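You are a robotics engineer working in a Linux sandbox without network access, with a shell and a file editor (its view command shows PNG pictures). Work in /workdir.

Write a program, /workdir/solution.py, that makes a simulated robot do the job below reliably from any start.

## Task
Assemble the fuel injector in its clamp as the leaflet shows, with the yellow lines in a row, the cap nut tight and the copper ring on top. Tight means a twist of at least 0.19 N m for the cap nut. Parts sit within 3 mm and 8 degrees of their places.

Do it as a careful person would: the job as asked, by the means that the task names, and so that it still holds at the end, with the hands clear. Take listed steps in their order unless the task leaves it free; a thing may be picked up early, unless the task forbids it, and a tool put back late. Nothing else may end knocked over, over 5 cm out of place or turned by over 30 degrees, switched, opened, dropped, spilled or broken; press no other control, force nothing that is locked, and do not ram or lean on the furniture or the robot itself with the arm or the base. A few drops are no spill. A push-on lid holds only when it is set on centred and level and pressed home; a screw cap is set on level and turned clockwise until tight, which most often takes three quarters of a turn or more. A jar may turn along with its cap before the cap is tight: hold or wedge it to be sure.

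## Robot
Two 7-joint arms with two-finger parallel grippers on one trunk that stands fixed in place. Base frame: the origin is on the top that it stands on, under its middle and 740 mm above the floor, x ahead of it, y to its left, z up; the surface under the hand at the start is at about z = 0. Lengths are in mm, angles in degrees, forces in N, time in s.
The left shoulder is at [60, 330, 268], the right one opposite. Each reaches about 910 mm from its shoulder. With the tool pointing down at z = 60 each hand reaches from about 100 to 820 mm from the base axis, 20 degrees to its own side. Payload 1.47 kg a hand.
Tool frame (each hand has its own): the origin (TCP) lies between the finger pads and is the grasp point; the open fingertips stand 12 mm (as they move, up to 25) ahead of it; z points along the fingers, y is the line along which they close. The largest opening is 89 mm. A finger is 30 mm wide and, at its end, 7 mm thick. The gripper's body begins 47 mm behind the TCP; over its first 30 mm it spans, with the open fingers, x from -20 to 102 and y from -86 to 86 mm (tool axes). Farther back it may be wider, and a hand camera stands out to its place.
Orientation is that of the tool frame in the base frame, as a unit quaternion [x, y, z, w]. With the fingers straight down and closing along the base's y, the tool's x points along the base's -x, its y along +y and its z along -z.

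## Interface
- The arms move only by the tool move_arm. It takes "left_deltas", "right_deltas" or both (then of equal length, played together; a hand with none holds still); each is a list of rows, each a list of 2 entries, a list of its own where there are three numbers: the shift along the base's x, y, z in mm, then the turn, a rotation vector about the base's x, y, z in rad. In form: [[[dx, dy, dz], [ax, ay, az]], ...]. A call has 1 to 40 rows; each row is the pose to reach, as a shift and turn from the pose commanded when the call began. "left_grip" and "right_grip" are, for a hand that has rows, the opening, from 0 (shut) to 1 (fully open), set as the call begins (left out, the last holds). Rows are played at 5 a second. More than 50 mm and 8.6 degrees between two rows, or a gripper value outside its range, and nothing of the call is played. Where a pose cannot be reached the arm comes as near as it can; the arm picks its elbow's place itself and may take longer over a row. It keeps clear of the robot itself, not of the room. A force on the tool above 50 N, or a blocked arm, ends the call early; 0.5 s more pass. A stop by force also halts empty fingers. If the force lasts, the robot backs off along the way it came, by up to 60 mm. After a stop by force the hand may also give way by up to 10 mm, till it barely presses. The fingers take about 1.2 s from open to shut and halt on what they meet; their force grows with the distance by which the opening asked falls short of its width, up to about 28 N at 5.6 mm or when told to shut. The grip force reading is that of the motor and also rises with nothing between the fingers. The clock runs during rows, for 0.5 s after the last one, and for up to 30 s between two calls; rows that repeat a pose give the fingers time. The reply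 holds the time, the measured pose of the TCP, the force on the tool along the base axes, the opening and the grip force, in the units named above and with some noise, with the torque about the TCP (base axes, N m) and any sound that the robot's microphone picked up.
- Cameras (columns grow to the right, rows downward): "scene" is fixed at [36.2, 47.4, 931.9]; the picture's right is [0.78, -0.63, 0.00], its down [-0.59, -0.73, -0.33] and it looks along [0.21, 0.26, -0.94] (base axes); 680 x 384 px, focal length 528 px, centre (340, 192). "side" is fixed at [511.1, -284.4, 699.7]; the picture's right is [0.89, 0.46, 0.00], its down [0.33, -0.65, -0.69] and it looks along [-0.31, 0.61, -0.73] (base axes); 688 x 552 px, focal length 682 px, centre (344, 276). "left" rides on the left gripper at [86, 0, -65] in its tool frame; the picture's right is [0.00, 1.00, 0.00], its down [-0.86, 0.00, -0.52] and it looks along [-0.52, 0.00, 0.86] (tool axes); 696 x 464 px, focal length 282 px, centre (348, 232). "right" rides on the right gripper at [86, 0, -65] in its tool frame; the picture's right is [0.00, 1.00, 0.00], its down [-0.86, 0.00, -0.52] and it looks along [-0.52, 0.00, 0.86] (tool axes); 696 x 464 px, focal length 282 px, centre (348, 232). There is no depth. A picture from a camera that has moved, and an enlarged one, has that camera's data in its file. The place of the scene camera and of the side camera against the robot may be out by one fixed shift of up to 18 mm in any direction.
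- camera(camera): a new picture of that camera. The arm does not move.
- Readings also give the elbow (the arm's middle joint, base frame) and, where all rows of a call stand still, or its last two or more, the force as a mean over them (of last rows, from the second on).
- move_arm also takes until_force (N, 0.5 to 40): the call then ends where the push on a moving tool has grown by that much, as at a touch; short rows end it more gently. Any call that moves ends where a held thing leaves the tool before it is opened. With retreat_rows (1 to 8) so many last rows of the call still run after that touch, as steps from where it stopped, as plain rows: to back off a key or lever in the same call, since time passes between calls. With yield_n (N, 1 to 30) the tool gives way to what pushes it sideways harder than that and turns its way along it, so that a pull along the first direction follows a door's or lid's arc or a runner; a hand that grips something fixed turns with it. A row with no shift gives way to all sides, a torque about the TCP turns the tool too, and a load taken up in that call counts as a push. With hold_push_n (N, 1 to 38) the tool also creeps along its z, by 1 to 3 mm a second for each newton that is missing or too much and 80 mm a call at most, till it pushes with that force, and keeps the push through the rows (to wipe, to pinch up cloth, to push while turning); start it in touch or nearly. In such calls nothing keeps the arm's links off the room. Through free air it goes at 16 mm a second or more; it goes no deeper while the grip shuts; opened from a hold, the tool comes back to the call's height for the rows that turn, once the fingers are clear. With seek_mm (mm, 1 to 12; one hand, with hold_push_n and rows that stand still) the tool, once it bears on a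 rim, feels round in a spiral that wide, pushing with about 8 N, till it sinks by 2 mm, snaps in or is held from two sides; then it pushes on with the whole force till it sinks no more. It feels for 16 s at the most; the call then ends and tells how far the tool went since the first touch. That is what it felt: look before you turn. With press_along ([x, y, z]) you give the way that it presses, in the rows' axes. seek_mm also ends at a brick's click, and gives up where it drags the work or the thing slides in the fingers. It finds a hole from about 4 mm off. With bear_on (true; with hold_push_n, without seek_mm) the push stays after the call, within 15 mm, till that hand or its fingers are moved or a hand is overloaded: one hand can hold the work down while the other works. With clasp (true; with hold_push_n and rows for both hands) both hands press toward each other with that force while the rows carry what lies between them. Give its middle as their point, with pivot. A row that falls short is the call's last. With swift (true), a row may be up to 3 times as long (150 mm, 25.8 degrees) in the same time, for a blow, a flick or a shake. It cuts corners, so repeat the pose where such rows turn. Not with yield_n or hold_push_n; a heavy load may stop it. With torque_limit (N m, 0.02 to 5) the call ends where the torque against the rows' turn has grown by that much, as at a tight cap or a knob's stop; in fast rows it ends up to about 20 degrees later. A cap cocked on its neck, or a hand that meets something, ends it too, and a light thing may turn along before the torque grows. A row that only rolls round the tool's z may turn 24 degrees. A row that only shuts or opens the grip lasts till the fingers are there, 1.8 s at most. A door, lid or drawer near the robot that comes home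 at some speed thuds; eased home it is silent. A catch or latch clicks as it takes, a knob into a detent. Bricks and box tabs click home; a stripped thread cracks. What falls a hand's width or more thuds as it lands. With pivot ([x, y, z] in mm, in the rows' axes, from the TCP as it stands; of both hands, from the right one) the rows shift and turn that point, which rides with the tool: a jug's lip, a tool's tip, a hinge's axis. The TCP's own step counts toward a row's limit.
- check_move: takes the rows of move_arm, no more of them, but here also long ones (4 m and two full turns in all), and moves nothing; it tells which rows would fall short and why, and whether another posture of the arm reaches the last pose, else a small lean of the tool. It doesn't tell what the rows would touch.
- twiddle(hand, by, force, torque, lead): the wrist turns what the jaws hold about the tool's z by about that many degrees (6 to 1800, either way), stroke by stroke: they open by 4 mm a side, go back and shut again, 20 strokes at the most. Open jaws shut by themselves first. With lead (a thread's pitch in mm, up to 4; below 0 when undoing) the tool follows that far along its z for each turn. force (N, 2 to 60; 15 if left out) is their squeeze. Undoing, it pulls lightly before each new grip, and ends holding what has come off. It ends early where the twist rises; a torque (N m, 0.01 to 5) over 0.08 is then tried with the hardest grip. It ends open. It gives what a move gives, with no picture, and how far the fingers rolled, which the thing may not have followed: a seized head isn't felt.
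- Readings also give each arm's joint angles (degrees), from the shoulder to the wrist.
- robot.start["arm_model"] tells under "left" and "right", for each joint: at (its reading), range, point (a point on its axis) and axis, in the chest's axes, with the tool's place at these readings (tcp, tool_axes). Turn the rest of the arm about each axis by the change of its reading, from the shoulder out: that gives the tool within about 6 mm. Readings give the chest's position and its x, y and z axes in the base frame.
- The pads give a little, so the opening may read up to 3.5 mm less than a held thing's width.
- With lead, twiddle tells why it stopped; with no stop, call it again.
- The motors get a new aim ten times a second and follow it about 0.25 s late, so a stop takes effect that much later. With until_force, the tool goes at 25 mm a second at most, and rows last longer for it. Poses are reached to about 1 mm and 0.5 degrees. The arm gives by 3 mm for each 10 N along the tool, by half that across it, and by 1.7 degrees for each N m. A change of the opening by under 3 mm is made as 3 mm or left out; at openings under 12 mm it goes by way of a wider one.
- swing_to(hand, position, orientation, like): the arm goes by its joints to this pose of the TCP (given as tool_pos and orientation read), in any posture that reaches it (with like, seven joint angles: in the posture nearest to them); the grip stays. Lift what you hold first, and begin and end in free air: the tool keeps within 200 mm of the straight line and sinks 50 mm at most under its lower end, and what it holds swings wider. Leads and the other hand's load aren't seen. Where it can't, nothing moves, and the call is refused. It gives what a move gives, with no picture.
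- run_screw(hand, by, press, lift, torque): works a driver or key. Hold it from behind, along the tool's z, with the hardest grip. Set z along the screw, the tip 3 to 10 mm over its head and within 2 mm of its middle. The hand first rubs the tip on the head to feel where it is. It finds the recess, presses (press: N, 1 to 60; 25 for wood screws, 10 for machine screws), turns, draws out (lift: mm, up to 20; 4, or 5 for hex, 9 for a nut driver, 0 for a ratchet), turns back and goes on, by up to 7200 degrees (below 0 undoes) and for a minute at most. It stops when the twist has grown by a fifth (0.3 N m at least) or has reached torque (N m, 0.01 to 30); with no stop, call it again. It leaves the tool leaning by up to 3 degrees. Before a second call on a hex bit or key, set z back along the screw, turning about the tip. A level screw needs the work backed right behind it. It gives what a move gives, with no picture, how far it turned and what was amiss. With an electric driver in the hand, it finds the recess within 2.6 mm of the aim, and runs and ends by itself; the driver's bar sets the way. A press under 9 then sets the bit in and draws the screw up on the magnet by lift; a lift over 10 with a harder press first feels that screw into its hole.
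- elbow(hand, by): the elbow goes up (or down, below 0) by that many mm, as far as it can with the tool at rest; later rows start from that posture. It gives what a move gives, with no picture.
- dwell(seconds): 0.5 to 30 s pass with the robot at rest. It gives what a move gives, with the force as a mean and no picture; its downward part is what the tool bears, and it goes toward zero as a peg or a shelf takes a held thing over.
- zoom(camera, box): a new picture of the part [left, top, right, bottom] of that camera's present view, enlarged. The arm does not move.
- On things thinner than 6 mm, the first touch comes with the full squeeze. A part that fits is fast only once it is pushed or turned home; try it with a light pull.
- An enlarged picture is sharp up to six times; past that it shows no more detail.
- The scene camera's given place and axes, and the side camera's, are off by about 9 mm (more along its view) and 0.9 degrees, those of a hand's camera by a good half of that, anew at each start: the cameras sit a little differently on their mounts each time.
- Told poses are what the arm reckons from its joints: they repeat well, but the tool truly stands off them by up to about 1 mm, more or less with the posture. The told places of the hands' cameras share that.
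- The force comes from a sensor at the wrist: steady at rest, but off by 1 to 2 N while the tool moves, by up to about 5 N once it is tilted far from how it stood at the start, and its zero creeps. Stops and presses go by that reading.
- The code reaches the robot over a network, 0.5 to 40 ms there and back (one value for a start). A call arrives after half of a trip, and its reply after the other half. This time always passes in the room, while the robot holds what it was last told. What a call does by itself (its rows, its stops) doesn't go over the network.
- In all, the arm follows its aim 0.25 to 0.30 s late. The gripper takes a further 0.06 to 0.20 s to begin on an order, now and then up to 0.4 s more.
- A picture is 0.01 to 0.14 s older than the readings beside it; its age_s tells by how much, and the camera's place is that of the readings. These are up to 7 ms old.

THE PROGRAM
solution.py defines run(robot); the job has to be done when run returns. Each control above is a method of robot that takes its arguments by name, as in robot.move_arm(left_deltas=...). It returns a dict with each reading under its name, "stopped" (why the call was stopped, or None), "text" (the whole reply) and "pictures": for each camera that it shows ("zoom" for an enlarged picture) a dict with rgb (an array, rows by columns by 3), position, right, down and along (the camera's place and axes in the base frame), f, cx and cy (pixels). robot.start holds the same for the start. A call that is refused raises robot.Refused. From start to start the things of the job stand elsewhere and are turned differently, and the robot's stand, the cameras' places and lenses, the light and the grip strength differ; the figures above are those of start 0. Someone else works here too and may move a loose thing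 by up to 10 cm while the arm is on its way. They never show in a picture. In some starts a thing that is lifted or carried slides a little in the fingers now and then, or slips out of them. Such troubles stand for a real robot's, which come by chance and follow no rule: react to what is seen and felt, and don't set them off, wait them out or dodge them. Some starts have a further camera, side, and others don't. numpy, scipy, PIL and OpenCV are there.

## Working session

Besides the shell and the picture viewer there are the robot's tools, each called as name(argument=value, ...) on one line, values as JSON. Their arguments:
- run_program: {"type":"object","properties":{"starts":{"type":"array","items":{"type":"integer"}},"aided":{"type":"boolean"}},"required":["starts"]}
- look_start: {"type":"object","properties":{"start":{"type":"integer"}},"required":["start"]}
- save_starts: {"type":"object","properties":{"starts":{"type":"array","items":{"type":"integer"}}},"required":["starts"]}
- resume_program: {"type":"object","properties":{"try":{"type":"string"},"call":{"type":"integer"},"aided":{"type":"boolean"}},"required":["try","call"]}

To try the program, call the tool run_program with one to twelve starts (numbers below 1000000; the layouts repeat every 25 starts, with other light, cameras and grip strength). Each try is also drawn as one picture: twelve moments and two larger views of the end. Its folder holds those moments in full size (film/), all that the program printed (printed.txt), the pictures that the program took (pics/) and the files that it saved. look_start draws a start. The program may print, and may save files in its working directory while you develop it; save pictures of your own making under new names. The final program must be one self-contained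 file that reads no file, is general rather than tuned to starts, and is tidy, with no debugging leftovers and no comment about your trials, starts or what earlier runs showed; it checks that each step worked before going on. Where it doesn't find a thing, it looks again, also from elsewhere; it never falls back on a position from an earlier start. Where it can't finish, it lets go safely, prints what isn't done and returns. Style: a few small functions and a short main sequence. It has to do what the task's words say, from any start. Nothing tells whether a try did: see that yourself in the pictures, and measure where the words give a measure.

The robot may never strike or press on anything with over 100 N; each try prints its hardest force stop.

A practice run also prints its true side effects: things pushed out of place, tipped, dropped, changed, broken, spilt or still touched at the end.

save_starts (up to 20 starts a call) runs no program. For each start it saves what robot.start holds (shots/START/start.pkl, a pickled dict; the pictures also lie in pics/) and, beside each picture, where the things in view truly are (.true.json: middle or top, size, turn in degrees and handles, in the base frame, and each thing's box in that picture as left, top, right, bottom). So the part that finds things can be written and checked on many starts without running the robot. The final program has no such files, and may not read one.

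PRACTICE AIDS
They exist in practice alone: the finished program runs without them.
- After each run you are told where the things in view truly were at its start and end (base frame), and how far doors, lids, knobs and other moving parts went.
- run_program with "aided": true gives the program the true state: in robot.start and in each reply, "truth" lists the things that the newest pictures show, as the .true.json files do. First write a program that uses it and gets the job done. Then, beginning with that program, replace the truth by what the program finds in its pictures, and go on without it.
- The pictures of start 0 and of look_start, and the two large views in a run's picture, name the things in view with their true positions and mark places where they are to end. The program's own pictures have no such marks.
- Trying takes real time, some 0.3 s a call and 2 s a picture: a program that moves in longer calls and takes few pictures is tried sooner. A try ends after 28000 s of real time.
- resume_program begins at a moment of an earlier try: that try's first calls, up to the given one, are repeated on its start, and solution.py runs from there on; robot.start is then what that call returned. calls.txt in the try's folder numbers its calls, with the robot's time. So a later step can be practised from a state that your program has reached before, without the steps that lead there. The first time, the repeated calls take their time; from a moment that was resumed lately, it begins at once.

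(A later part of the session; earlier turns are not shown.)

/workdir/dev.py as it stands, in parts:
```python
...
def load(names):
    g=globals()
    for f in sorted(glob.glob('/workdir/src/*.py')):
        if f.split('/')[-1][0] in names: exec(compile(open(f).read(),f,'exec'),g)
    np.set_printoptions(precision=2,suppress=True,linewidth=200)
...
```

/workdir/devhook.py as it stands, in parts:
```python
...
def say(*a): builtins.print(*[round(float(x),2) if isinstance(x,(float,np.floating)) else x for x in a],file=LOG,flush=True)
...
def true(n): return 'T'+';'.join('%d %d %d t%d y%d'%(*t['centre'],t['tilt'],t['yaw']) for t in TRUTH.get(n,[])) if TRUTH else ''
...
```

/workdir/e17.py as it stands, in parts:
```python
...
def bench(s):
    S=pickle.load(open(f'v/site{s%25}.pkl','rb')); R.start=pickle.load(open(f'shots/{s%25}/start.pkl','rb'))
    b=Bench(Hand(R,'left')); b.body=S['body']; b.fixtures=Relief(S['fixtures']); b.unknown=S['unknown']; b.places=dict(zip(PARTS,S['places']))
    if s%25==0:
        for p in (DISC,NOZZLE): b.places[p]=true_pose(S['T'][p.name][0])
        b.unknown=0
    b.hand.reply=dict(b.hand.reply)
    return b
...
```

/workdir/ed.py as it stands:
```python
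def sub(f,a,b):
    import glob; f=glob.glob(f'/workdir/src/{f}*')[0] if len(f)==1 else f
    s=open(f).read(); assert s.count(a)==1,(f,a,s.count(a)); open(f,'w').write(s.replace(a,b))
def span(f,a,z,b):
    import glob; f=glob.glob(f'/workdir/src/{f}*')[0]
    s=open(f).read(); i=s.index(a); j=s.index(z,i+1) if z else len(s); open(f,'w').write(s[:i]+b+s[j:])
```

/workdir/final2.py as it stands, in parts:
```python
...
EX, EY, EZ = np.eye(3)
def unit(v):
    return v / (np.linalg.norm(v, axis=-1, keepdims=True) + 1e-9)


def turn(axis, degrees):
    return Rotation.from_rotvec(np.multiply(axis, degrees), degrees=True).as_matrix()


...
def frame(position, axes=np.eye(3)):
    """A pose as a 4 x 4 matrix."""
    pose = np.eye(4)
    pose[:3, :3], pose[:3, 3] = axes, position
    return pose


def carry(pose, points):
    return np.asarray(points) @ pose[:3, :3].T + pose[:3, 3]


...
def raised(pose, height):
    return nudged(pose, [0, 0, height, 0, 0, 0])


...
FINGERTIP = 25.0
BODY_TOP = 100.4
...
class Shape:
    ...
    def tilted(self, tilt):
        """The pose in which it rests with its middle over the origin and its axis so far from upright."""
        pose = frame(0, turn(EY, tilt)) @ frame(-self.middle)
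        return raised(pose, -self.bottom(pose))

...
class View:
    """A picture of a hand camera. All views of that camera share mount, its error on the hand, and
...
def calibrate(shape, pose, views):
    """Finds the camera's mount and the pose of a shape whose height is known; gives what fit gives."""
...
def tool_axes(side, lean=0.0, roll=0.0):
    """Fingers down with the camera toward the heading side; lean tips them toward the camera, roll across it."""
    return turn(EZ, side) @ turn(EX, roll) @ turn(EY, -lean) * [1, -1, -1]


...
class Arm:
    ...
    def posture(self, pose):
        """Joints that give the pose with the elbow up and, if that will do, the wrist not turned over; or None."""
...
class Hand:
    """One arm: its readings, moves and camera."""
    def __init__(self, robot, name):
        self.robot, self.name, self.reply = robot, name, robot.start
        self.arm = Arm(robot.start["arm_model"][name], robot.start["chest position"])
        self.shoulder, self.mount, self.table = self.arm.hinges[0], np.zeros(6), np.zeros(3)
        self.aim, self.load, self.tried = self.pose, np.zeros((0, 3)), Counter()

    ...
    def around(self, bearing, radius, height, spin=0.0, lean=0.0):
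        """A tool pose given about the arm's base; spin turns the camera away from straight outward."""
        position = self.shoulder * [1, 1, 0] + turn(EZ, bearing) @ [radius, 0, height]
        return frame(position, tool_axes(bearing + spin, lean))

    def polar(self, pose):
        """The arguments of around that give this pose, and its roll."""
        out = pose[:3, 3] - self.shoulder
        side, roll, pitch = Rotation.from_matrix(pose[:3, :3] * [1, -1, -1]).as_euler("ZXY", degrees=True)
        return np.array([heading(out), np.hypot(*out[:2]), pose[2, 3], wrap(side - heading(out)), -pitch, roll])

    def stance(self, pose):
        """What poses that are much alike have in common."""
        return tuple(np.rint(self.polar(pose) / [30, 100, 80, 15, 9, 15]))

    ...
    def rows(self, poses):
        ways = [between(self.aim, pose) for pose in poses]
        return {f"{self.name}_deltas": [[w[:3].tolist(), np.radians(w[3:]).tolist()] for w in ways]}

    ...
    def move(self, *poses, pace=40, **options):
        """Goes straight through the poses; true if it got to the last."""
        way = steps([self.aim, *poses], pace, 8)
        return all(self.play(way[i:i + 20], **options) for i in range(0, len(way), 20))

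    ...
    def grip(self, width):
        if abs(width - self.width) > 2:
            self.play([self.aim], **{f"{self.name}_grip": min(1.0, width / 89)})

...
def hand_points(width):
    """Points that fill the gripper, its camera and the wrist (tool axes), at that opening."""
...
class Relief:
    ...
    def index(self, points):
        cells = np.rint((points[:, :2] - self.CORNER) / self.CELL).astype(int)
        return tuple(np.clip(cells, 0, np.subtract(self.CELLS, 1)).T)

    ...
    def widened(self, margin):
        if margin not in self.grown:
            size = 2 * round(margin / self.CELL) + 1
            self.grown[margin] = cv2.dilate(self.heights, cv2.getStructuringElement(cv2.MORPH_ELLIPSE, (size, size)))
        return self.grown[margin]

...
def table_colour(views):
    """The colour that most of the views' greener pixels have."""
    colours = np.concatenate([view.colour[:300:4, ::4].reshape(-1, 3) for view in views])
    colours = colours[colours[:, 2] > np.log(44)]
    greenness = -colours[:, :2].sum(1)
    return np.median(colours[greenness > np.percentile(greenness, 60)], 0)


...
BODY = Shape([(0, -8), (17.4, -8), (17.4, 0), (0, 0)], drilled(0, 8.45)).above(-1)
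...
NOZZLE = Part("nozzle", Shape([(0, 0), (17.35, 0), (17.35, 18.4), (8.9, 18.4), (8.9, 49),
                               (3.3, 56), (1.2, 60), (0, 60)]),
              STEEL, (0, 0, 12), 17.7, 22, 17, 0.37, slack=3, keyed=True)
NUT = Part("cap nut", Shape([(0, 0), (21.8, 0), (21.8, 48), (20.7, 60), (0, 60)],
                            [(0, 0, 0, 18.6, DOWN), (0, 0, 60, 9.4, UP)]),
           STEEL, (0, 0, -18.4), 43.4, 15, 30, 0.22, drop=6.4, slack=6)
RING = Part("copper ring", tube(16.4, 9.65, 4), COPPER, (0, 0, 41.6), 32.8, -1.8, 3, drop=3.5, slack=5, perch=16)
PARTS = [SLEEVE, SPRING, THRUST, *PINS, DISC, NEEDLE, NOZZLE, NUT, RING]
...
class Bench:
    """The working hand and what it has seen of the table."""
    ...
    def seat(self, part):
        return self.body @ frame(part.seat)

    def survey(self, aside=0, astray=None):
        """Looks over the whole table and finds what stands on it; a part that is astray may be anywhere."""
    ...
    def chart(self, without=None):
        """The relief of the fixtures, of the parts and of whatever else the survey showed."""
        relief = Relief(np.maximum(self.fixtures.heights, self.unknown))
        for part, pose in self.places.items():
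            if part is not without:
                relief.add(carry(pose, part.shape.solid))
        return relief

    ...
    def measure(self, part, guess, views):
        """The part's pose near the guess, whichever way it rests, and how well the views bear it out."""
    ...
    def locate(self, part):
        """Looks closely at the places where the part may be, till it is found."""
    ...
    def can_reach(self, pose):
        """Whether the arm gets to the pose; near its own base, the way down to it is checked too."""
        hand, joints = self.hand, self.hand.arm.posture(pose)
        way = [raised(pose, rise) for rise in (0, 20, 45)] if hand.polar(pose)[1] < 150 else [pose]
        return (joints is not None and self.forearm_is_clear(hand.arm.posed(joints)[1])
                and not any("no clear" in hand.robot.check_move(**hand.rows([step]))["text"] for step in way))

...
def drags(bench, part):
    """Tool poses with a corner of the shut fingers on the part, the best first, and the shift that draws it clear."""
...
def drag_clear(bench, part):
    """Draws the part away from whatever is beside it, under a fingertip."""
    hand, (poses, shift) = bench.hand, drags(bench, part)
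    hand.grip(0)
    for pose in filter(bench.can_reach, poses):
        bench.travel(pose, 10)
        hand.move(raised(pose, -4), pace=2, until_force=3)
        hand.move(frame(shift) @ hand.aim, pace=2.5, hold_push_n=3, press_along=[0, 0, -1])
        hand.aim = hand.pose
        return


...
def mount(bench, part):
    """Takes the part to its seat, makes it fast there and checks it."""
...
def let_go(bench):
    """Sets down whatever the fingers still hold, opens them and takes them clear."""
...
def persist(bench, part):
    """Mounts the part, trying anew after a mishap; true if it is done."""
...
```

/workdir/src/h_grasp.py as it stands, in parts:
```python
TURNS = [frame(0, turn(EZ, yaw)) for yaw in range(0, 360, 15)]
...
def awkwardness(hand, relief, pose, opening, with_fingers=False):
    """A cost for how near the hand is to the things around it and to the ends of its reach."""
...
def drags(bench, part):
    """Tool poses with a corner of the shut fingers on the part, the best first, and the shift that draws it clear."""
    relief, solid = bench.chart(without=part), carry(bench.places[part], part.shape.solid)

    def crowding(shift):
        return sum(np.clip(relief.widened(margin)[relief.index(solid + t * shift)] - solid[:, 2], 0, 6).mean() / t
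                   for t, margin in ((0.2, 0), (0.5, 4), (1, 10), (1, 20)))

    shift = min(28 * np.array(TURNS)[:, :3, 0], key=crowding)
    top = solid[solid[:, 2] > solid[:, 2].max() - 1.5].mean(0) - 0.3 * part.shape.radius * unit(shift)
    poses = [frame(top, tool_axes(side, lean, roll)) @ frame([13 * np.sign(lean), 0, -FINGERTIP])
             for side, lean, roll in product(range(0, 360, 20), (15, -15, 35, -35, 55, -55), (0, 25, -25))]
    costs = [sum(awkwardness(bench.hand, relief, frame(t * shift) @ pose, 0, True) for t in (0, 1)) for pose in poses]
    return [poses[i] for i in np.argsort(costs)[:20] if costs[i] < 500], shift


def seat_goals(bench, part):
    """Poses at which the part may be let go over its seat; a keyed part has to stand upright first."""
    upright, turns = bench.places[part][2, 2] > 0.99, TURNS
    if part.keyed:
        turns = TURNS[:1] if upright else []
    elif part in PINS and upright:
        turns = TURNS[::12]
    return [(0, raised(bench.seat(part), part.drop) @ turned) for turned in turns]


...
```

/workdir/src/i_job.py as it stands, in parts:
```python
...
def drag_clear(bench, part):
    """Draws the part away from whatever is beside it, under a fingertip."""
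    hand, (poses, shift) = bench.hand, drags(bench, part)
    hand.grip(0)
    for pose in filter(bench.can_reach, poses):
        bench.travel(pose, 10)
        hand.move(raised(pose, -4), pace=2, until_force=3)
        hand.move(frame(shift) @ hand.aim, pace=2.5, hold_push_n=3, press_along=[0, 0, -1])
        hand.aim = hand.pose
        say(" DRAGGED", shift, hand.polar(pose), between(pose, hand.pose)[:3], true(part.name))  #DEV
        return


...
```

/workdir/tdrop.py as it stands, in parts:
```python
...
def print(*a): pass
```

View /workdir/v/a.png

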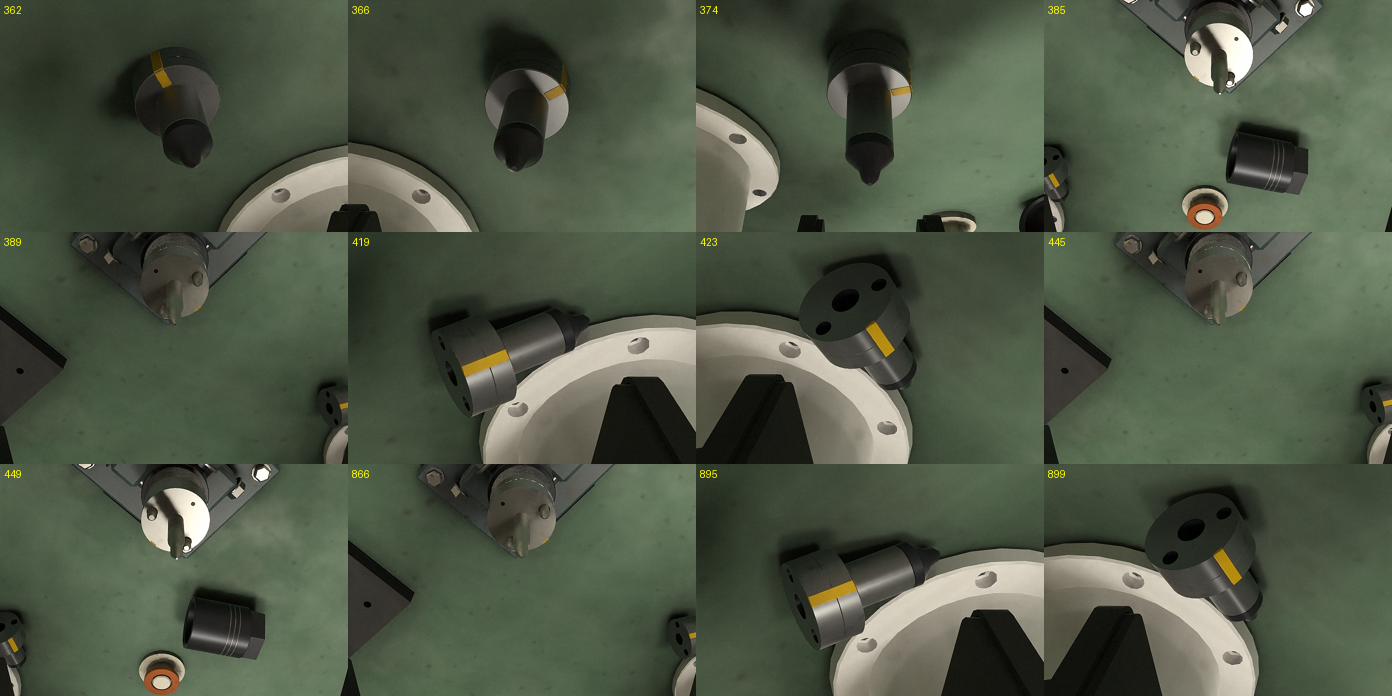

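View /workdir/v/b.png

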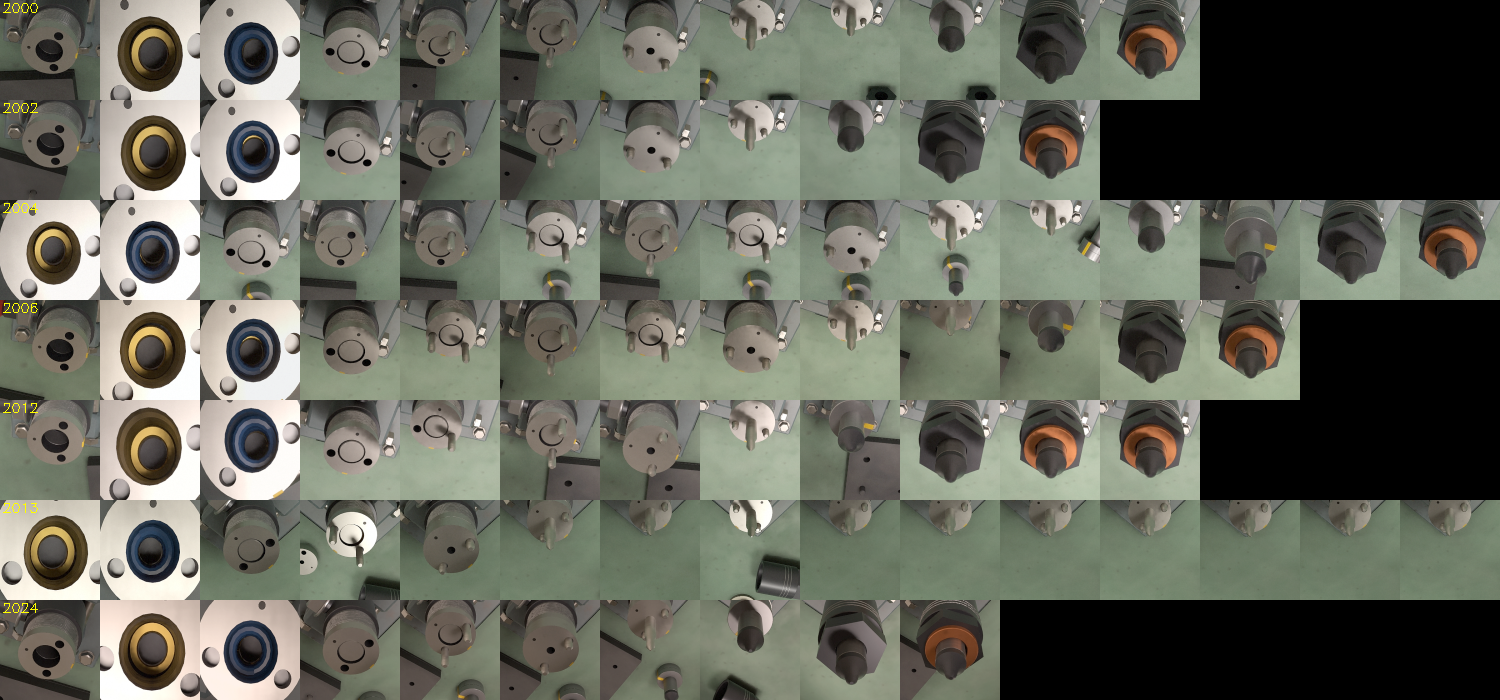

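```bash
cd /workdir && cat runs/0{31,32,34,35,36,37,38,40,41,45,46,51}_*/printed.txt 2>/dev/null | grep -E "^The .*:" | sort | uniq -c | sort -rn | head -24; ls -d runs/0{31,32,34,35,36,37,38,40,41,45,46,51}_* | wc -l; grep -h "SLID" runs/0{31,32,34,35,36,37,38,40,41}_*/log.txt | cut -c1-80 | awk '{$1="";$2="";print}' | sort | head -60 | tr '\n' ';'; sed -n '/def hand_points/,/^$/p' src/e_map.py; cat e40.py
```

```text
      9 The nozzle: the fingers could not get round it.
      9 The nozzle: it slipped out of the fingers.
      7 The copper ring: it was not found.
      6 The stop disc: it slipped out of the fingers.
      5 The stop disc: it would not go in.
      5 The dowel pin: it slipped out of the fingers.
      4 The spacer sleeve: the injector body was not found.
      3 The stop disc: it is no longer where it was.
      3 The copper ring: it slipped out of the fingers.
      2 The thrust piece: it is no longer where it was.
      2 The nozzle: it would not go in.
      2 The cap nut: it slipped out of the fingers.
      2 The cap nut: it is no longer where it was.
      1 The thrust piece: it would not go in.
      1 The thrust piece: it slipped out of the fingers.
      1 The stop disc: the fingers cannot get at it.
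      1 The stop disc: the arm met something on its way.
      1 The stop disc: the arm did not get there.
      1 The spring: it is no longer where it was.
      1 The spacer sleeve: the fingers met something on the way down.
      1 The nozzle: the camera could not be brought there.
      1 The nozzle: it is no longer where it was.
      1 The dowel pin: it is not held properly.
      1 The cap nut: it would not go in.
62
  cap nut [ 0. -0.1 -0.6] tilt -4 z 131.5;  cap nut [ 0.1 -0.2 -0.9] tilt -16 z 56.0;  cap nut [ 0.2 -0.5 -0.2] tilt 5 z 182.3;  cap nut [ 0.5 0.2 -0.9] tilt -20 z 92.3;  cap nut [ 1.5 -0.1 4.4] tilt -23 z 87.4;  cap nut [-0.1 -0.5 -1.4] tilt -1 z 78.9;  cap nut [-0.2 -0.3 -2.3] tilt 15 z 167.7;  cap nut [-0.3 -0.1 1.9] tilt -6 z 55.9;  cap nut [-0.3 0.3 0.5] tilt 19 z 196.3;  cap nut [-0.4 -0.2 0.4] tilt 22 z 180.7;  cap nut [-0.5 -0.1 0.7] tilt -7 z 127.4;  cap nut [-1.1 0.2 -0.7] tilt 10 z 165.4;  cap nut [-1.2 -0.9 48.1] tilt 0 z 77.3;  cap nut [-1.4 -0. 2. ] tilt 22 z 209.1;  cap nut [0. 0.1 0. ] tilt 25 z 293.2;  cap nut [0.4 0.5 2.8] tilt -8 z 56.7;  copper ring [ 97.6 31.1 189.3] tilt 25 z 246.5;  dowel pin [ 0. -0. -2.3] tilt -1 z 126.2;  dowel pin [ 0. 0. -1.9] tilt 0 z 128.0;  dowel pin [ 0. 0.1 -2.9] tilt 0 z 128.7;  dowel pin [ 0. 0.3 -2.6] tilt -1 z 126.7;  dowel pin [ 0.1 -0.1 -3.7] tilt 0 z 129.7;  dowel pin [ 0.1 0.2 -3.3] tilt 0 z 125.9;  dowel pin [ 0.1 0.5 -2. ] tilt 0 z 127.6;  dowel pin [ 0.1 0.9 -2.6] tilt -1 z 127.1;  dowel pin [ 0.1 1. -2.3] tilt 0 z 125.4;  dowel pin [ 0.2 0.2 11.6] tilt 0 z 71.3;  dowel pin [ 0.2 0.4 -2.4] tilt -1 z 127.2;  dowel pin [ 0.3 -0. -2.6] tilt -1 z 128.5;  dowel pin [ 0.3 -0.2 -2.8] tilt -1 z 128.6;  dowel pin [ 0.3 -0.4 -2.4] tilt 1 z 128.9;  dowel pin [ 0.3 -0.5 16.4] tilt 1 z 59.8;  dowel pin [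 0.3 -0.6 16.3] tilt 1 z 59.7;  dowel pin [ 0.4 -0.1 -3.1] tilt -1 z 126.8;  dowel pin [ 0.4 0. -2. ] tilt 1 z 127.1;  dowel pin [ 0.4 0.2 -3.7] tilt 0 z 124.9;  dowel pin [ 0.4 0.6 -2.8] tilt -1 z 126.7;  dowel pin [ 0.4 0.6 -3.1] tilt -1 z 126.1;  dowel pin [ 0.5 0.1 -2.5] tilt -1 z 129.5;  dowel pin [ 0.6 -0. -2.4] tilt -1 z 129.4;  dowel pin [ 0.6 -0.4 -2.2] tilt 0 z 127.3;  dowel pin [ 0.6 0.1 -3.5] tilt 0 z 125.4;  dowel pin [ 0.6 0.3 -2.9] tilt -1 z 127.2;  dowel pin [ 0.7 -0.6 -2.6] tilt -1 z 127.3;  dowel pin [ 0.7 0.2 -2.8] tilt 0 z 127.0;  dowel pin [ 0.8 0.3 -3.5] tilt 1 z 127.8;  dowel pin [ 0.9 -0.1 -2.3] tilt -1 z 127.8;  dowel pin [ 0.9 -0.5 -2.1] tilt 0 z 127.4;  dowel pin [ 1. 0. -2.] tilt 0 z 127.2;  dowel pin [ 1.4 -0.1 -2. ] tilt 0 z 127.1;  dowel pin [-0. -0.2 -2.1] tilt 0 z 126.6;  dowel pin [-0. 0. -3.] tilt 0 z 126.5;  dowel pin [-0. 0.1 -2.8] tilt -1 z 126.5;  dowel pin [-0. 0.1 -3. ] tilt -1 z 125.5;  dowel pin [-0. 0.3 -3.6] tilt -1 z 125.5;  dowel pin [-0. 0.4 -2.8] tilt -1 z 126.7;  dowel pin [-0.1 -0.1 -2.7] tilt -1 z 127.1;  dowel pin [-0.1 -0.1 -4. ] tilt 0 z 127.9;  dowel pin [-0.1 -0.2 -2.1] tilt -1 z 127.7;  dowel pin [-0.1 0.1 -2.1] tilt 0 z 129.1;def hand_points(width):
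    """Points that fill the gripper, its camera and the wrist (tool axes), at that opening."""
    half = width / 2
    blocks = [(-15, 15, half, half + 7, -14, FINGERTIP, 6), (-9, 9, half + 7, half + 15, -35, 17, 8),
              (-15, 15, half + 7, half + 52, -70, -35, 12), (-22, 30, 0, 52, -130, -47, 14),
              (-57, -35, 0, 25, -120, -78, 14), (30, 108, 0, 14, -100, -55, 14), (-40, 40, 0, 28, -290, -110, 30),
              (-25, 25, 45, 45, -290, -140, 30)]
    points = np.concatenate([lattice((x0, x1, step), (y0, y1, step), (z0, z1, step))
                             for x0, x1, y0, y1, z0, z1, step in blocks])
    return np.concatenate([points, points * [1, -1, 1]])

from e17 import *
np.set_printoptions(precision=0)
for a in sys.argv[1:]:
    s,n,x,y,t,yaw,*z=a.split(':'); part=eval(n); b=bench(int(s)); h=b.hand
    for p in PARTS[:PARTS.index(part)]: b.places[p]=b.seat(p)
    b.places[part]=frame([float(x),float(y),float(z[0]) if z else 0],turn(EZ,float(yaw)))@part.shape.tilted(float(t)); print('==',a)
    for k in range(3):
        seen={}; t0=time.time()
        for g in grasps(b,part,seat_goals(b,part)+table_goals(b,part)):
            E=g.pick,g.tool(g.goal)
            for e in E:
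                if h.stance(e) not in seen: seen[h.stance(e)]=h.arm.posture(e) is not None
            if all(seen[h.stance(e)] for e in E): break
        else: print(' none',len(seen)); break
        print(' %d'%g.cost,h.polar(g.pick),h.polar(g.tool(g.goal)),len(seen),'t%d'%(time.time()-t0))
        if g.goal[2,3]>60: break
        b.places[part]=g.goal
```

```bash
cd /workdir && grep -n "check_move" runs/051_start2013/calls.txt | awk -F'[: ]' '$2>370 && $2<420{print $2}' | tr '\n' ' '; cat > tprobe.py <<'E'
def run(robot):
    robot=Spy(robot); S=pickle.load(open('/workdir/shots/13/start.pkl','rb')); robot.start.setdefault('arm_model',S['arm_model']); robot.start.setdefault('chest position',S['chest position'])
    b=Bench(Hand(robot,'left')); h=b.hand; b.mounted=PARTS[:7]; b.survey(0,NOZZLE); b.locate(NOZZLE); h.grip(0)
    say(b.places[NOZZLE])
    poses,shift=drags(b,NOZZLE); say(shift)
    for p in poses:
        j=h.arm.posture(p); say(h.polar(p).round(),None if j is None else j.round(),robot.check_move(**h.rows([p]))['text'][:200].replace('\n',' ') if j is not None else '')
    R=Hand(robot,'right'); R.reply=h.reply; R.aim=R.pose; R.grip(0)
    for hand in (h,R):
      for spin,lean,roll in [(0,-20,0),(0,-35,0),(0,-50,0),(0,-65,0),(180,20,0),(180,35,0),(180,50,0),(90,0,30),(90,0,-30),(90,0,50),(90,0,-50),(45,-45,0),(-45,-45,0),(-70,-60,0)]:
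        ok=None
        for r in range(130,55,-5):
            tip=h.around(-25,r,30)[:3,3]; p=frame(tip,tool_axes(-25+spin,lean,roll))@frame(-FINGERTIP*EZ)
            t=robot.check_move(**hand.rows([p]))['text']
            if 'no clear' in t: break
            ok=r,round(78-np.hypot(*(carry(p,hand_points(0))-h.shoulder)[:,:2].T).min()),hand.arm.posture(p) is not None
        say(hand.name,spin,lean,roll,ok)
E
./mk tprobe.py
```

```text
386 387 388 389 390 391 
```

resume_program(try="051_start2013", call=391, aided=true)

```text
start 2013: the program crashed; ended at 591 s after 46 calls; force stops 0; side effects: none; picture: runs/052_start2013/film.png
truly, at the start (base frame, mm): spacer sleeve middle [474.0, 467.0, 23.0], turned 30.0 degrees; spring middle [501.0, 422.0, 16.0], turned -168.0 degrees; thrust piece middle [373.0, 132.0, 10.0], turned -76.0 degrees; dowel pin middle [417.0, 465.0, 19.0], turned -106.0 degrees; dowel pin middle [403.0, 417.0, 19.0], turned -106.0 degrees; stop disc middle [254.0, 259.0, 6.0], turned 176.0 degrees; nozzle needle middle [431.0, 513.0, 31.0], turned -106.0 degrees; nozzle middle [190.0, 332.0, 30.0], turned 77.0 degrees; copper ring middle [172.0, 161.0, 18.0], turned -66.0 degrees; cap nut middle [254.0, 147.0, 22.0], turned 17.0 degrees; parts holder middle [444.0, 457.0, 14.0], turned -106.0 degrees; injector leaflet middle [621.0, 224.0, 133.0], turned -103.0 degrees; corroded disc middle [378.0, -216.0, 37.0], turned -103.0 degrees; valve bonnet middle [280.0, -152.0, 23.0], turned -103.0 degrees; ring peg middle [172.0, 161.0, 11.0], turned -66.0 degrees
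truly, at the end (base frame, mm): spacer sleeve middle [351.0, 252.0, 51.0], turned -35.0 degrees; spring middle [351.0, 252.0, 73.0], turned -157.0 degrees; thrust piece middle [351.0, 253.0, 90.0], turned -60.0 degrees; dowel pin middle [343.0, 242.0, 105.0], turned -135.0 degrees; stop disc middle [351.0, 252.0, 106.0], turned -103.0 degrees; nozzle needle middle [351.0, 252.0, 127.0], turned -150.0 degrees; nozzle middle [134.0, 297.0, 14.0], turned 138.0 degrees; copper ring middle [172.0, 161.0, 18.0], turned -66.0 degrees; cap nut middle [254.0, 147.0, 22.0], turned 17.0 degrees; ring peg middle [172.0, 161.0, 11.0], turned -66.0 degrees; valve leaflet middle [478.0, -515.0, 133.0], turned -103.0 degrees; injector leaflet middle [621.0, 224.0, 133.0], turned -103.0 degrees; new disc middle [240.0, -282.0, 37.0], turned -103.0 degrees; parts holder middle [444.0, 457.0, 14.0], turned -107.0 degrees; corroded disc middle [378.0, -216.0, 37.0], turned -103.0 degrees; valve bonnet middle [280.0, -152.0, 23.0], turned -103.0 degrees
Traceback (most recent call last):
  File "solution.py", line 1495, in run
    b=Bench(Hand(robot,'left')); h=b.hand; b.mounted=PARTS[:7]; b.survey(0,NOZZLE); b.locate(NOZZLE); h.grip(0)
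                                                                ~~~~~~~~^^^^^^^^^^
  File "solution.py", line 751, in survey
    self.find_body()
    ~~~~~~~~~~~~~~^^
  File "solution.py", line 790, in find_body
    raise Trouble("the injector body was not found")
<run_path>.Trouble: the injector body was not found
```

```bash
cd /workdir && cut -c1-290 runs/052_start2013/log.txt
```

```text
body [337.8 231.9 100.4] 51.01 0.07 [ 2.7 13.   1.3 -0.8  0.3 -0. ]
```

```bash
cd /workdir && cat >> devhook.py <<'E'
def restore(robot,d,xy,index):
    import glob,json
    from PIL import Image
    S=pickle.load(open('/workdir/shots/%d/start.pkl'%(int(d.split('start')[1])%25),'rb')); robot.start.setdefault('arm_model',S['arm_model']); robot.start.setdefault('chest position',S['chest position'])
    b=Bench(Hand(robot,'left')); h=b.hand
    def V(p):
        j=json.load(open(p)); j['rgb']=np.array(Image.open(p[:-4]+'png').convert('RGB')); return View(j,h.mount,h.table)
    b.first_views=[V(p) for p in sorted(glob.glob(f'/workdir/runs/{d}/pics/*_left.json'))[1:8]]; h.table[:]=table_colour(b.first_views)
    b.body,s=calibrate(BODY,frame([*xy,BODY_TOP]),[V(p) for p in sorted(glob.glob(f'/workdir/runs/{d}/pics/*_zoom.json'))[:5]]); say('restored',s)
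    b.mounted=PARTS[:index]
    return b
E
sed -i "2,3d" tprobe.py && sed -i "1a\    robot=Spy(robot); b=restore(robot,'051_start2013',(351,252),7); h=b.hand; b.survey(0,NOZZLE); b.locate(NOZZLE); h.grip(0)" tprobe.py && ./mk tprobe.py
```

```text
(no output)
```

resume_program(try="051_start2013", call=391)

```text
start 2013: the program ran to its end; ended at 636 s after 225 calls; force stops 0; side effects: none; picture: runs/053_start2013/film.png
truly, at the start (base frame, mm): spacer sleeve middle [474.0, 467.0, 23.0], turned 30.0 degrees; spring middle [501.0, 422.0, 16.0], turned -168.0 degrees; thrust piece middle [373.0, 132.0, 10.0], turned -76.0 degrees; dowel pin middle [417.0, 465.0, 19.0], turned -106.0 degrees; dowel pin middle [403.0, 417.0, 19.0], turned -106.0 degrees; stop disc middle [254.0, 259.0, 6.0], turned 176.0 degrees; nozzle needle middle [431.0, 513.0, 31.0], turned -106.0 degrees; nozzle middle [190.0, 332.0, 30.0], turned 77.0 degrees; copper ring middle [172.0, 161.0, 18.0], turned -66.0 degrees; cap nut middle [254.0, 147.0, 22.0], turned 17.0 degrees; parts holder middle [444.0, 457.0, 14.0], turned -106.0 degrees; injector leaflet middle [621.0, 224.0, 133.0], turned -103.0 degrees; corroded disc middle [378.0, -216.0, 37.0], turned -103.0 degrees; valve bonnet middle [280.0, -152.0, 23.0], turned -103.0 degrees; ring peg middle [172.0, 161.0, 11.0], turned -66.0 degrees
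truly, at the end (base frame, mm): stop disc middle [351.0, 252.0, 106.0], turned -103.0 degrees; nozzle needle middle [351.0, 252.0, 127.0], turned -150.0 degrees; nozzle middle [134.0, 297.0, 14.0], turned 138.0 degrees; copper ring middle [172.0, 161.0, 18.0], turned -66.0 degrees; cap nut middle [254.0, 147.0, 22.0], turned 17.0 degrees; ring peg middle [172.0, 161.0, 11.0], turned -66.0 degrees; parts holder middle [444.0, 457.0, 14.0], turned -107.0 degrees; valve leaflet middle [478.0, -515.0, 133.0], turned -103.0 degrees; new disc middle [240.0, -282.0, 37.0], turned -103.0 degrees; corroded disc middle [378.0, -216.0, 37.0], turned -103.0 degrees; injector leaflet middle [621.0, 224.0, 133.0], turned -103.0 degrees; valve bonnet middle [280.0, -152.0, 23.0], turned -103.0 degrees; scrap tray middle [166.0, -655.0, 15.0], turned -103.0 degrees
```

```bash
cd /workdir && cut -c1-290 runs/053_start2013/log.txt
```

```text
restored 0.95
locate nozzle [135.2 298.3  13.8] -0.26 [np.float64(0.75), np.float64(0.55), np.float64(0.38)] 
[[  0.2   0.6  -0.8 159.4]
 [  0.1  -0.8  -0.5 314.3]
 [ -1.    0.   -0.3  21.5]
 [  0.    0.    0.    1. ]]
[ 14.  -24.2   0. ]
[ -3. 102.  61.  43. -55.   0.] [-25.   0.   0. 160.  13.  74.   5.] left hand would fall short: row 1 (row 1: the arm would meet the robot's body; short by 7.0 mm and 3.0 degrees; no clear posture reaches the last pose from here; it does with the tool turned by [2.0, 
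[ -6. 105.  61.  26. -55.   0.] [-11.   2.   0. 157.   8.  75.   3.] left hand would fall short: row 1 (row 1: the arm would meet the robot's body; short by 9.0 mm and 5.0 degrees; no clear posture reaches the last pose from here; it does with the tool turned by [-4.0,
[ -2.  98.  61.  62. -55.   0.] [-39.  -3.   0. 164.  18.  73.   7.] left hand would fall short: row 1 (row 1: the arm would meet the robot's body; short by 6.0 mm and 4.0 degrees; no clear posture reaches the last pose from here)
[  -3.  102.   61. -137.   55.    0.] [ -27.   36.   -0.  138. -168.  -61.    1.] left hand would fall short: row 1 (row 1: joint 2, 4 at its end (1 is at the shoulder); short by 89.0 mm and 132.0 degrees; no clear posture reaches the last pose from here; it does with the tool turn
[-15. 102.  61. 135.  55.   0.] [ 47.  36.   0. 138. 168. -60.  -1.] left hand would fall short: row 1 (row 1: the arm would meet the robot's body; short by 6.0 mm and 6.0 degrees; no clear posture reaches the last pose from here)
[-12. 105.  62.  52. -35.  25.] [ -0. -13.   0. 166.   6.  69.  43.] every row is in reach
[-11.  95.  64. -49. -35.   0.] [ 39. -31.   0. 176. -13.  68. -13.] left hand would fall short: row 1 (row 1: the arm would meet the robot's body; short by 16.0 mm and 13.0 degrees; no clear posture reaches the last pose from here)
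[  -2.   98.   61. -118.   55.    0.] [  -6.   -4.  -34.  165.   16.   72. -171.] left hand would fall short: row 1 (row 1: joint 2, 4 at its end (1 is at the shoulder); short by 95.0 mm and 123.0 degrees; no clear posture reaches the last pose from here)
[ -9. 105.  62. -71. -35. -25.] [ 32. -15.  -0. 168. -12.  68. -47.] every row is in reach
[ -7.  96.  64.  47. -35.   0.] [-20. -30.   0. 176.  12.  68.  12.] left hand would fall short: row 1 (row 1: the arm would meet the robot's body; short by 11.0 mm and 4.0 degrees; no clear posture reaches the last pose from here)
[ -9. 105.  62.  69. -35.  25.] [-13. -15.   0. 168.  11.  68.  47.] every row is in reach
[ -2. 105.  59. -98.  55. -25.] [ -42.    2.   -0.  162.   19.   74. -144.] left hand would fall short: row 1 (row 1: joint 2, 4 at its end (1 is at the shoulder); short by 89.0 mm and 96.0 degrees; another posture of the arm reaches the last pose)
[  -9.  105.   62. -111.   35.  -25.] [ -13.  -15.   -0.  168.   11.   68. -133.] every row is in reach
[  -6.  105.   61. -154.   55.    0.] [  -9.   37.   -4.  135. -171.  -63.   -1.] left hand would fall short: row 1 (row 1: the arm would meet the robot's body; short by 12.0 mm and 21.0 degrees; no clear posture reaches the last pose from here; it does with the tool turned by [-16
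[  -5.  108.   59. -115.   55.  -25.] [ -27.    5.   -0.  158.   15.   75. -145.] every row is in reach
[ -9. 105.  62. 109.  35.  25.] [ 32. -15.   0. 168. -12.  68. 133.] every row is in reach
[-10.  96.  64. -30. -35.   0.] [ 27. -27.  -0. 174.  -8.  68.  -8.] left hand would fall short: row 1 (row 1: the arm would meet the robot's body; short by 19.0 mm and 12.0 degrees; no clear posture reaches the last pose from here)
[-13. 104.  61. 153.  55.   0.] [ 29.  37.   3. 135. 171. -63.   1.] left hand would fall short: row 1 (row 1: the arm would meet the robot's body; short by 8.0 mm and 10.0 degrees; no clear posture reaches the last pose from here)
[-14. 108.  59. 114.  55.  25.] [ 46.   5.   0. 158. -15.  75. 145.] every row is in reach
[ -4. 103.  62. -36. -35. -25.] [  7. -13.  -0. 166.  -1.  69. -40.] left hand would fall short: row 1 (row 1: the arm would meet the robot's body; short by 14.0 mm and 10.0 degrees; no clear posture reaches the last pose from here; it does with the tool turned by [14.
left 0 -20 0 (95, 1, False)
left 0 -35 0 (95, -5, True)
left 0 -50 0 (90, -2, True)
left 0 -65 0 (90, -6, True)
left 180 20 0 None
left 180 35 0 (100, 21, True)
left 180 50 0 (90, -2, True)
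left 90 0 30 (90, 3, True)
left 90 0 -30 None
left 90 0 50 (85, -3, True)
left 90 0 -50 None
left 45 -45 0 (95, -5, True)
left -45 -45 0 (95, -5, True)
left -70 -60 0 (90, 1, True)
right 0 -20 0 None
right 0 -35 0 None
right 0 -50 0 (100, -12, True)
right 0 -65 0 (90, -6, True)
right 180 20 0 None
right 180 35 0 None
right 180 50 0 (100, -12, True)
right 90 0 30 None
right 90 0 -30 None
right 90 0 50 (100, -18, True)
right 90 0 -50 None
right 45 -45 0 None
right -45 -45 0 (95, -5, True)
right -70 -60 0 (90, 1, True)
```

```bash
cd /workdir && cat e17.py | head -30; cat > e52.py <<'E'
from e17 import *
from PIL import Image
d='runs/051_start2013'; b=bench(13); h=b.hand
def V(p):
    j=json.load(open(p)); j['rgb']=np.array(Image.open(p[:-4]+'png').convert('RGB')); return View(j,h.mount,h.table)
h.mount[:]=0
h.table[:]=table_colour([V(p) for p in sorted(glob.glob(d+'/pics/*_left.json'))[1:8]])
B,s=calibrate(BODY,frame([351,252,BODY_TOP]),[V(p) for p in sorted(glob.glob(d+'/pics/*_zoom.json'))[:5]])
for p in PARTS[:7]: b.places[p]=b.seat(p)
b.astray=NOZZLE
P,s=b.measure(NOZZLE,frame([133,296,0])@NOZZLE.shape.tilted(105),[V(d+f'/pics/{n}_zoom.json') for n in (419,423)]); print(P,s); b.places[NOZZLE]=P
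poses,shift=drags(b,NOZZLE); print(shift)
for p in poses[:20]: print(h.polar(p).round(),h.arm.posture(p) is not None,round(np.hypot(*(carry(p,hand_points(0))-h.shoulder)[:,:2].T).min()),end='; ')
E
python e52.py
```

```text
import dev; dev.load('abcdefgh'); from dev import *
class R: start=pickle.load(open('shots/0/start.pkl','rb'))
def bench(s):
    S=pickle.load(open(f'v/site{s%25}.pkl','rb')); R.start=pickle.load(open(f'shots/{s%25}/start.pkl','rb'))
    b=Bench(Hand(R,'left')); b.body=S['body']; b.fixtures=Relief(S['fixtures']); b.unknown=S['unknown']; b.places=dict(zip(PARTS,S['places']))
    if s%25==0:
        for p in (DISC,NOZZLE): b.places[p]=true_pose(S['T'][p.name][0])
        b.unknown=0
    b.hand.reply=dict(b.hand.reply)
    return b
def put(h,pose,w):
    h.aim=pose; h.reply['left_joint angles']=h.arm.posture(pose); h.reply['left_gripper_width']=w
def go(b,pose,above,w,o,tag):
    h=b.hand; h.reply['left_gripper_width']=w
    if h.arm.posture(pose) is None: o.append('NOIK '+tag); return
    if b.route(pose,above) is None:
        via=h.around(np.clip(h.polar(h.aim)[0],-90,50),270,280); a=b.route(via,0) is not None; put(h,via,w); o.append('VIA %s %d%d'%(tag,a,b.route(pose,above) is not None))
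    put(h,pose,w)
    if h.read('joint angles') is not None and h.read('joint angles')[5]<0: o.append('flip '+tag)
if __name__=='__main__':
  for s in map(int,sys.argv[1:]):
    b=bench(s); o=[]; t0=time.time(); h=b.hand; b.relief=b.chart()
    for br in SURVEY: go(b,h.around(*br,330,0,20),0,89,o,'survey%d'%br[0])
    for part in PARTS:
        for k in range(3):
            b.relief=b.chart(); n=part.name[-6:]
            for p in b.lookouts(carry(b.places[part],part.shape.middle),115,2): go(b,p,0,89,o,n+'.look')
            g=next((g for g in grasps(b,part,seat_goals(b,part)+table_goals(b,part)) if h.arm.posture(g.pick) is not None and h.arm.posture(g.tool(g.goal)) is not None),None)
            if not g: o.append(n+' NONE r%d'%b.hand.polar(b.places[part])[1]); break
            re=g.goal[2,3]<60
[[  0.22   0.56  -0.8  158.87]
 [  0.14  -0.83  -0.54 314.43]
 [ -0.97   0.    -0.26  21.52]
 [  0.     0.     0.     1.  ]] 0.8296781093505445
[ 24.25 -14.     0.  ]
[ -7. 102.  61.  27. -55.   0.] True 73; [-13. 102.  62.  53. -35.  25.] True 78; [-10. 103.  62. -70. -35. -25.] True 78; [ -8. 102.  62. -52. -35. -25.] True 78; [-11. 103.  62.  71. -35.  25.] True 78; [-10. 103.  62. 110.  35.  25.] True 78; [-14. 102.  61. -26. -55.   0.] True 73; [ -11.  103.   62. -109.   35.  -25.] True 78; [ -13.  102.   62. -127.   35.  -25.] True 78; [  -9.  107.   59. -131.   55.  -25.] True 84; [ -8. 102.  62. 128.  35.  25.] True 78; [-15. 106.  59. 115.  55.  25.] True 83; [-12. 107.  59. 132.  55.  25.] True 84; [  -7.  102.   61. -153.   55.    0.] True 73; [-14. 102.  61. 154.  55.   0.] True 73; [-16. 100.  61. 136.  55.   0.] True 75; [-15. 100.  62.  35. -35.  25.] True 72; [-10.  94.  64.  10. -35.   0.] True 67; [ -6. 100.  62. -34. -35. -25.] True 72; [-11.  94.  64. -29.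 -35.   0.] True 68; 
```

```bash
cd /workdir && python - <<'E'
from ed import *
span('h','''    relief, solid = bench.chart(without=part), carry(''','''def seat_goals''','''    hand, relief, place = bench.hand, bench.chart(without=part), bench.places[part]
    solid, ways = carry(place, part.shape.solid), np.array(TURNS)[:, :3, 0]
    outward = unit((solid.mean(0) - hand.shoulder) * [1, 1, 0])
    if part is NOZZLE and place[2, 2] < 0.5 and not SC.get("across"):
        ways = np.outer((1, -1), unit(place[:3, 2] * [1, 1, 0]))  # across its axis it only rocks

    def crowding(shift):
        return sum(np.clip(relief.widened(margin)[relief.index(solid + t * shift)] - solid[:, 2], 0, 6).mean() / t
                   for t, margin in ((0.2, 0), (0.5, 4), (1, 10), (1, 20))) - 0.001 * shift @ outward

    shift = min(28 * ways, key=crowding)
    top = solid[solid[:, 2] > solid[:, 2].max() - 1.5].mean(0) - 0.3 * part.shape.radius * unit(shift)
    top += outward * np.clip(88 - hand.polar(frame(top))[1], 0, part.shape.radius)
    poses = [frame(top, tool_axes(side, lean, roll)) @ frame([13 * np.sign(lean), 0, -FINGERTIP])
             for side, lean, roll in product(range(0, 360, 20), (15, -15, 35, -35, 55, -55), (0, 25, -25, 45, -45))]
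    costs = [sum(awkwardness(hand, relief, frame(t * shift) @ pose, 0, True) for t in (0, 1)) for pose in poses]
    return [poses[i] for i in np.argsort(costs)[:50] if costs[i] < 500], shift


''')
sub('i','''        hand.move(raised(pose, -4), pace=2, until_force=3)
''','''        hand.tried[hand.stance(pose)] += 1
        hand.move(raised(pose, -4), pace=2, until_force=3)
''')
sub('i','''        say(" DRAGGED"''','''        hand.robot.camera(camera="left"); say(" DRAGGED"''')
E
sed -n '/^def drags/,/^def seat_goals/p' src/h_grasp.py | tail -5
cat > tprobe.py <<'E'
def run(robot):
    robot=Spy(robot); b=restore(robot,'051_start2013',(351,252),7); h=b.hand; b.survey(0,NOZZLE); b.locate(NOZZLE); h.grip(0)
    for part,r in ((RING,80),(NUT,86)):
        old=b.places[part]; b.places[part]=frame(h.around(40,r,0)[:3,3],turn(EZ,130))@part.shape.tilted(90*(part is NUT))
        poses,shift=drags(b,part); p=next(filter(b.can_reach,poses),None); say(part.name,len(poses),shift,p is not None and h.polar(p)); b.places[part]=old
    SC['across']=1; drag_clear(b,NOZZLE); let_go(b)
    for i in range(3): robot.dwell(seconds=1); robot.camera(camera='left'); say('after',true('nozzle'))
    SC['across']=0; say('RESULT',persist(b,NOZZLE))
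E
./mk tprobe.py
```

```text
    costs = [sum(awkwardness(hand, relief, frame(t * shift) @ pose, 0, True) for t in (0, 1)) for pose in poses]
    return [poses[i] for i in np.argsort(costs)[:50] if costs[i] < 500], shift


def seat_goals(bench, part):
```

resume_program(try="051_start2013", call=391, aided=true)

```text
start 2013: the program ran to its end; ended at 1674 s after 666 calls; force stops 0; side effects: none; picture: runs/054_start2013/film.png
truly, at the start (base frame, mm): spacer sleeve middle [474.0, 467.0, 23.0], turned 30.0 degrees; spring middle [501.0, 422.0, 16.0], turned -168.0 degrees; thrust piece middle [373.0, 132.0, 10.0], turned -76.0 degrees; dowel pin middle [417.0, 465.0, 19.0], turned -106.0 degrees; dowel pin middle [403.0, 417.0, 19.0], turned -106.0 degrees; stop disc middle [254.0, 259.0, 6.0], turned 176.0 degrees; nozzle needle middle [431.0, 513.0, 31.0], turned -106.0 degrees; nozzle middle [190.0, 332.0, 30.0], turned 77.0 degrees; copper ring middle [172.0, 161.0, 18.0], turned -66.0 degrees; cap nut middle [254.0, 147.0, 22.0], turned 17.0 degrees; parts holder middle [444.0, 457.0, 14.0], turned -106.0 degrees; injector leaflet middle [621.0, 224.0, 133.0], turned -103.0 degrees; corroded disc middle [378.0, -216.0, 37.0], turned -103.0 degrees; valve bonnet middle [280.0, -152.0, 23.0], turned -103.0 degrees; ring peg middle [172.0, 161.0, 11.0], turned -66.0 degrees
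truly, at the end (base frame, mm): stop disc middle [351.0, 252.0, 106.0], turned -103.0 degrees; nozzle needle middle [351.0, 252.0, 127.0], turned -150.0 degrees; nozzle middle [126.0, 290.0, 13.0], turned 140.0 degrees; copper ring middle [172.0, 161.0, 18.0], turned -66.0 degrees; cap nut middle [254.0, 147.0, 22.0], turned 17.0 degrees; ring peg middle [172.0, 161.0, 11.0], turned -66.0 degrees; parts holder middle [444.0, 457.0, 14.0], turned -107.0 degrees; valve leaflet middle [478.0, -515.0, 133.0], turned -103.0 degrees; new disc middle [240.0, -282.0, 37.0], turned -103.0 degrees; corroded disc middle [378.0, -216.0, 37.0], turned -103.0 degrees; valve bonnet middle [280.0, -152.0, 23.0], turned -103.0 degrees; injector leaflet middle [621.0, 224.0, 133.0], turned -103.0 degrees; scrap tray middle [166.0, -655.0, 15.0], turned -103.0 degrees
The nozzle: the fingers could not get round it.
The nozzle: the fingers could not get round it.
The nozzle: the fingers could not get round it.
The nozzle: the fingers could not get round it.
The nozzle: the fingers could not get round it.
The nozzle: the fingers could not get round it.
The nozzle: the fingers could not get round it.
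The nozzle: the camera could not be brought there.
The nozzle: the fingers could not get round it.
The nozzle: the fingers could not get round it.
```

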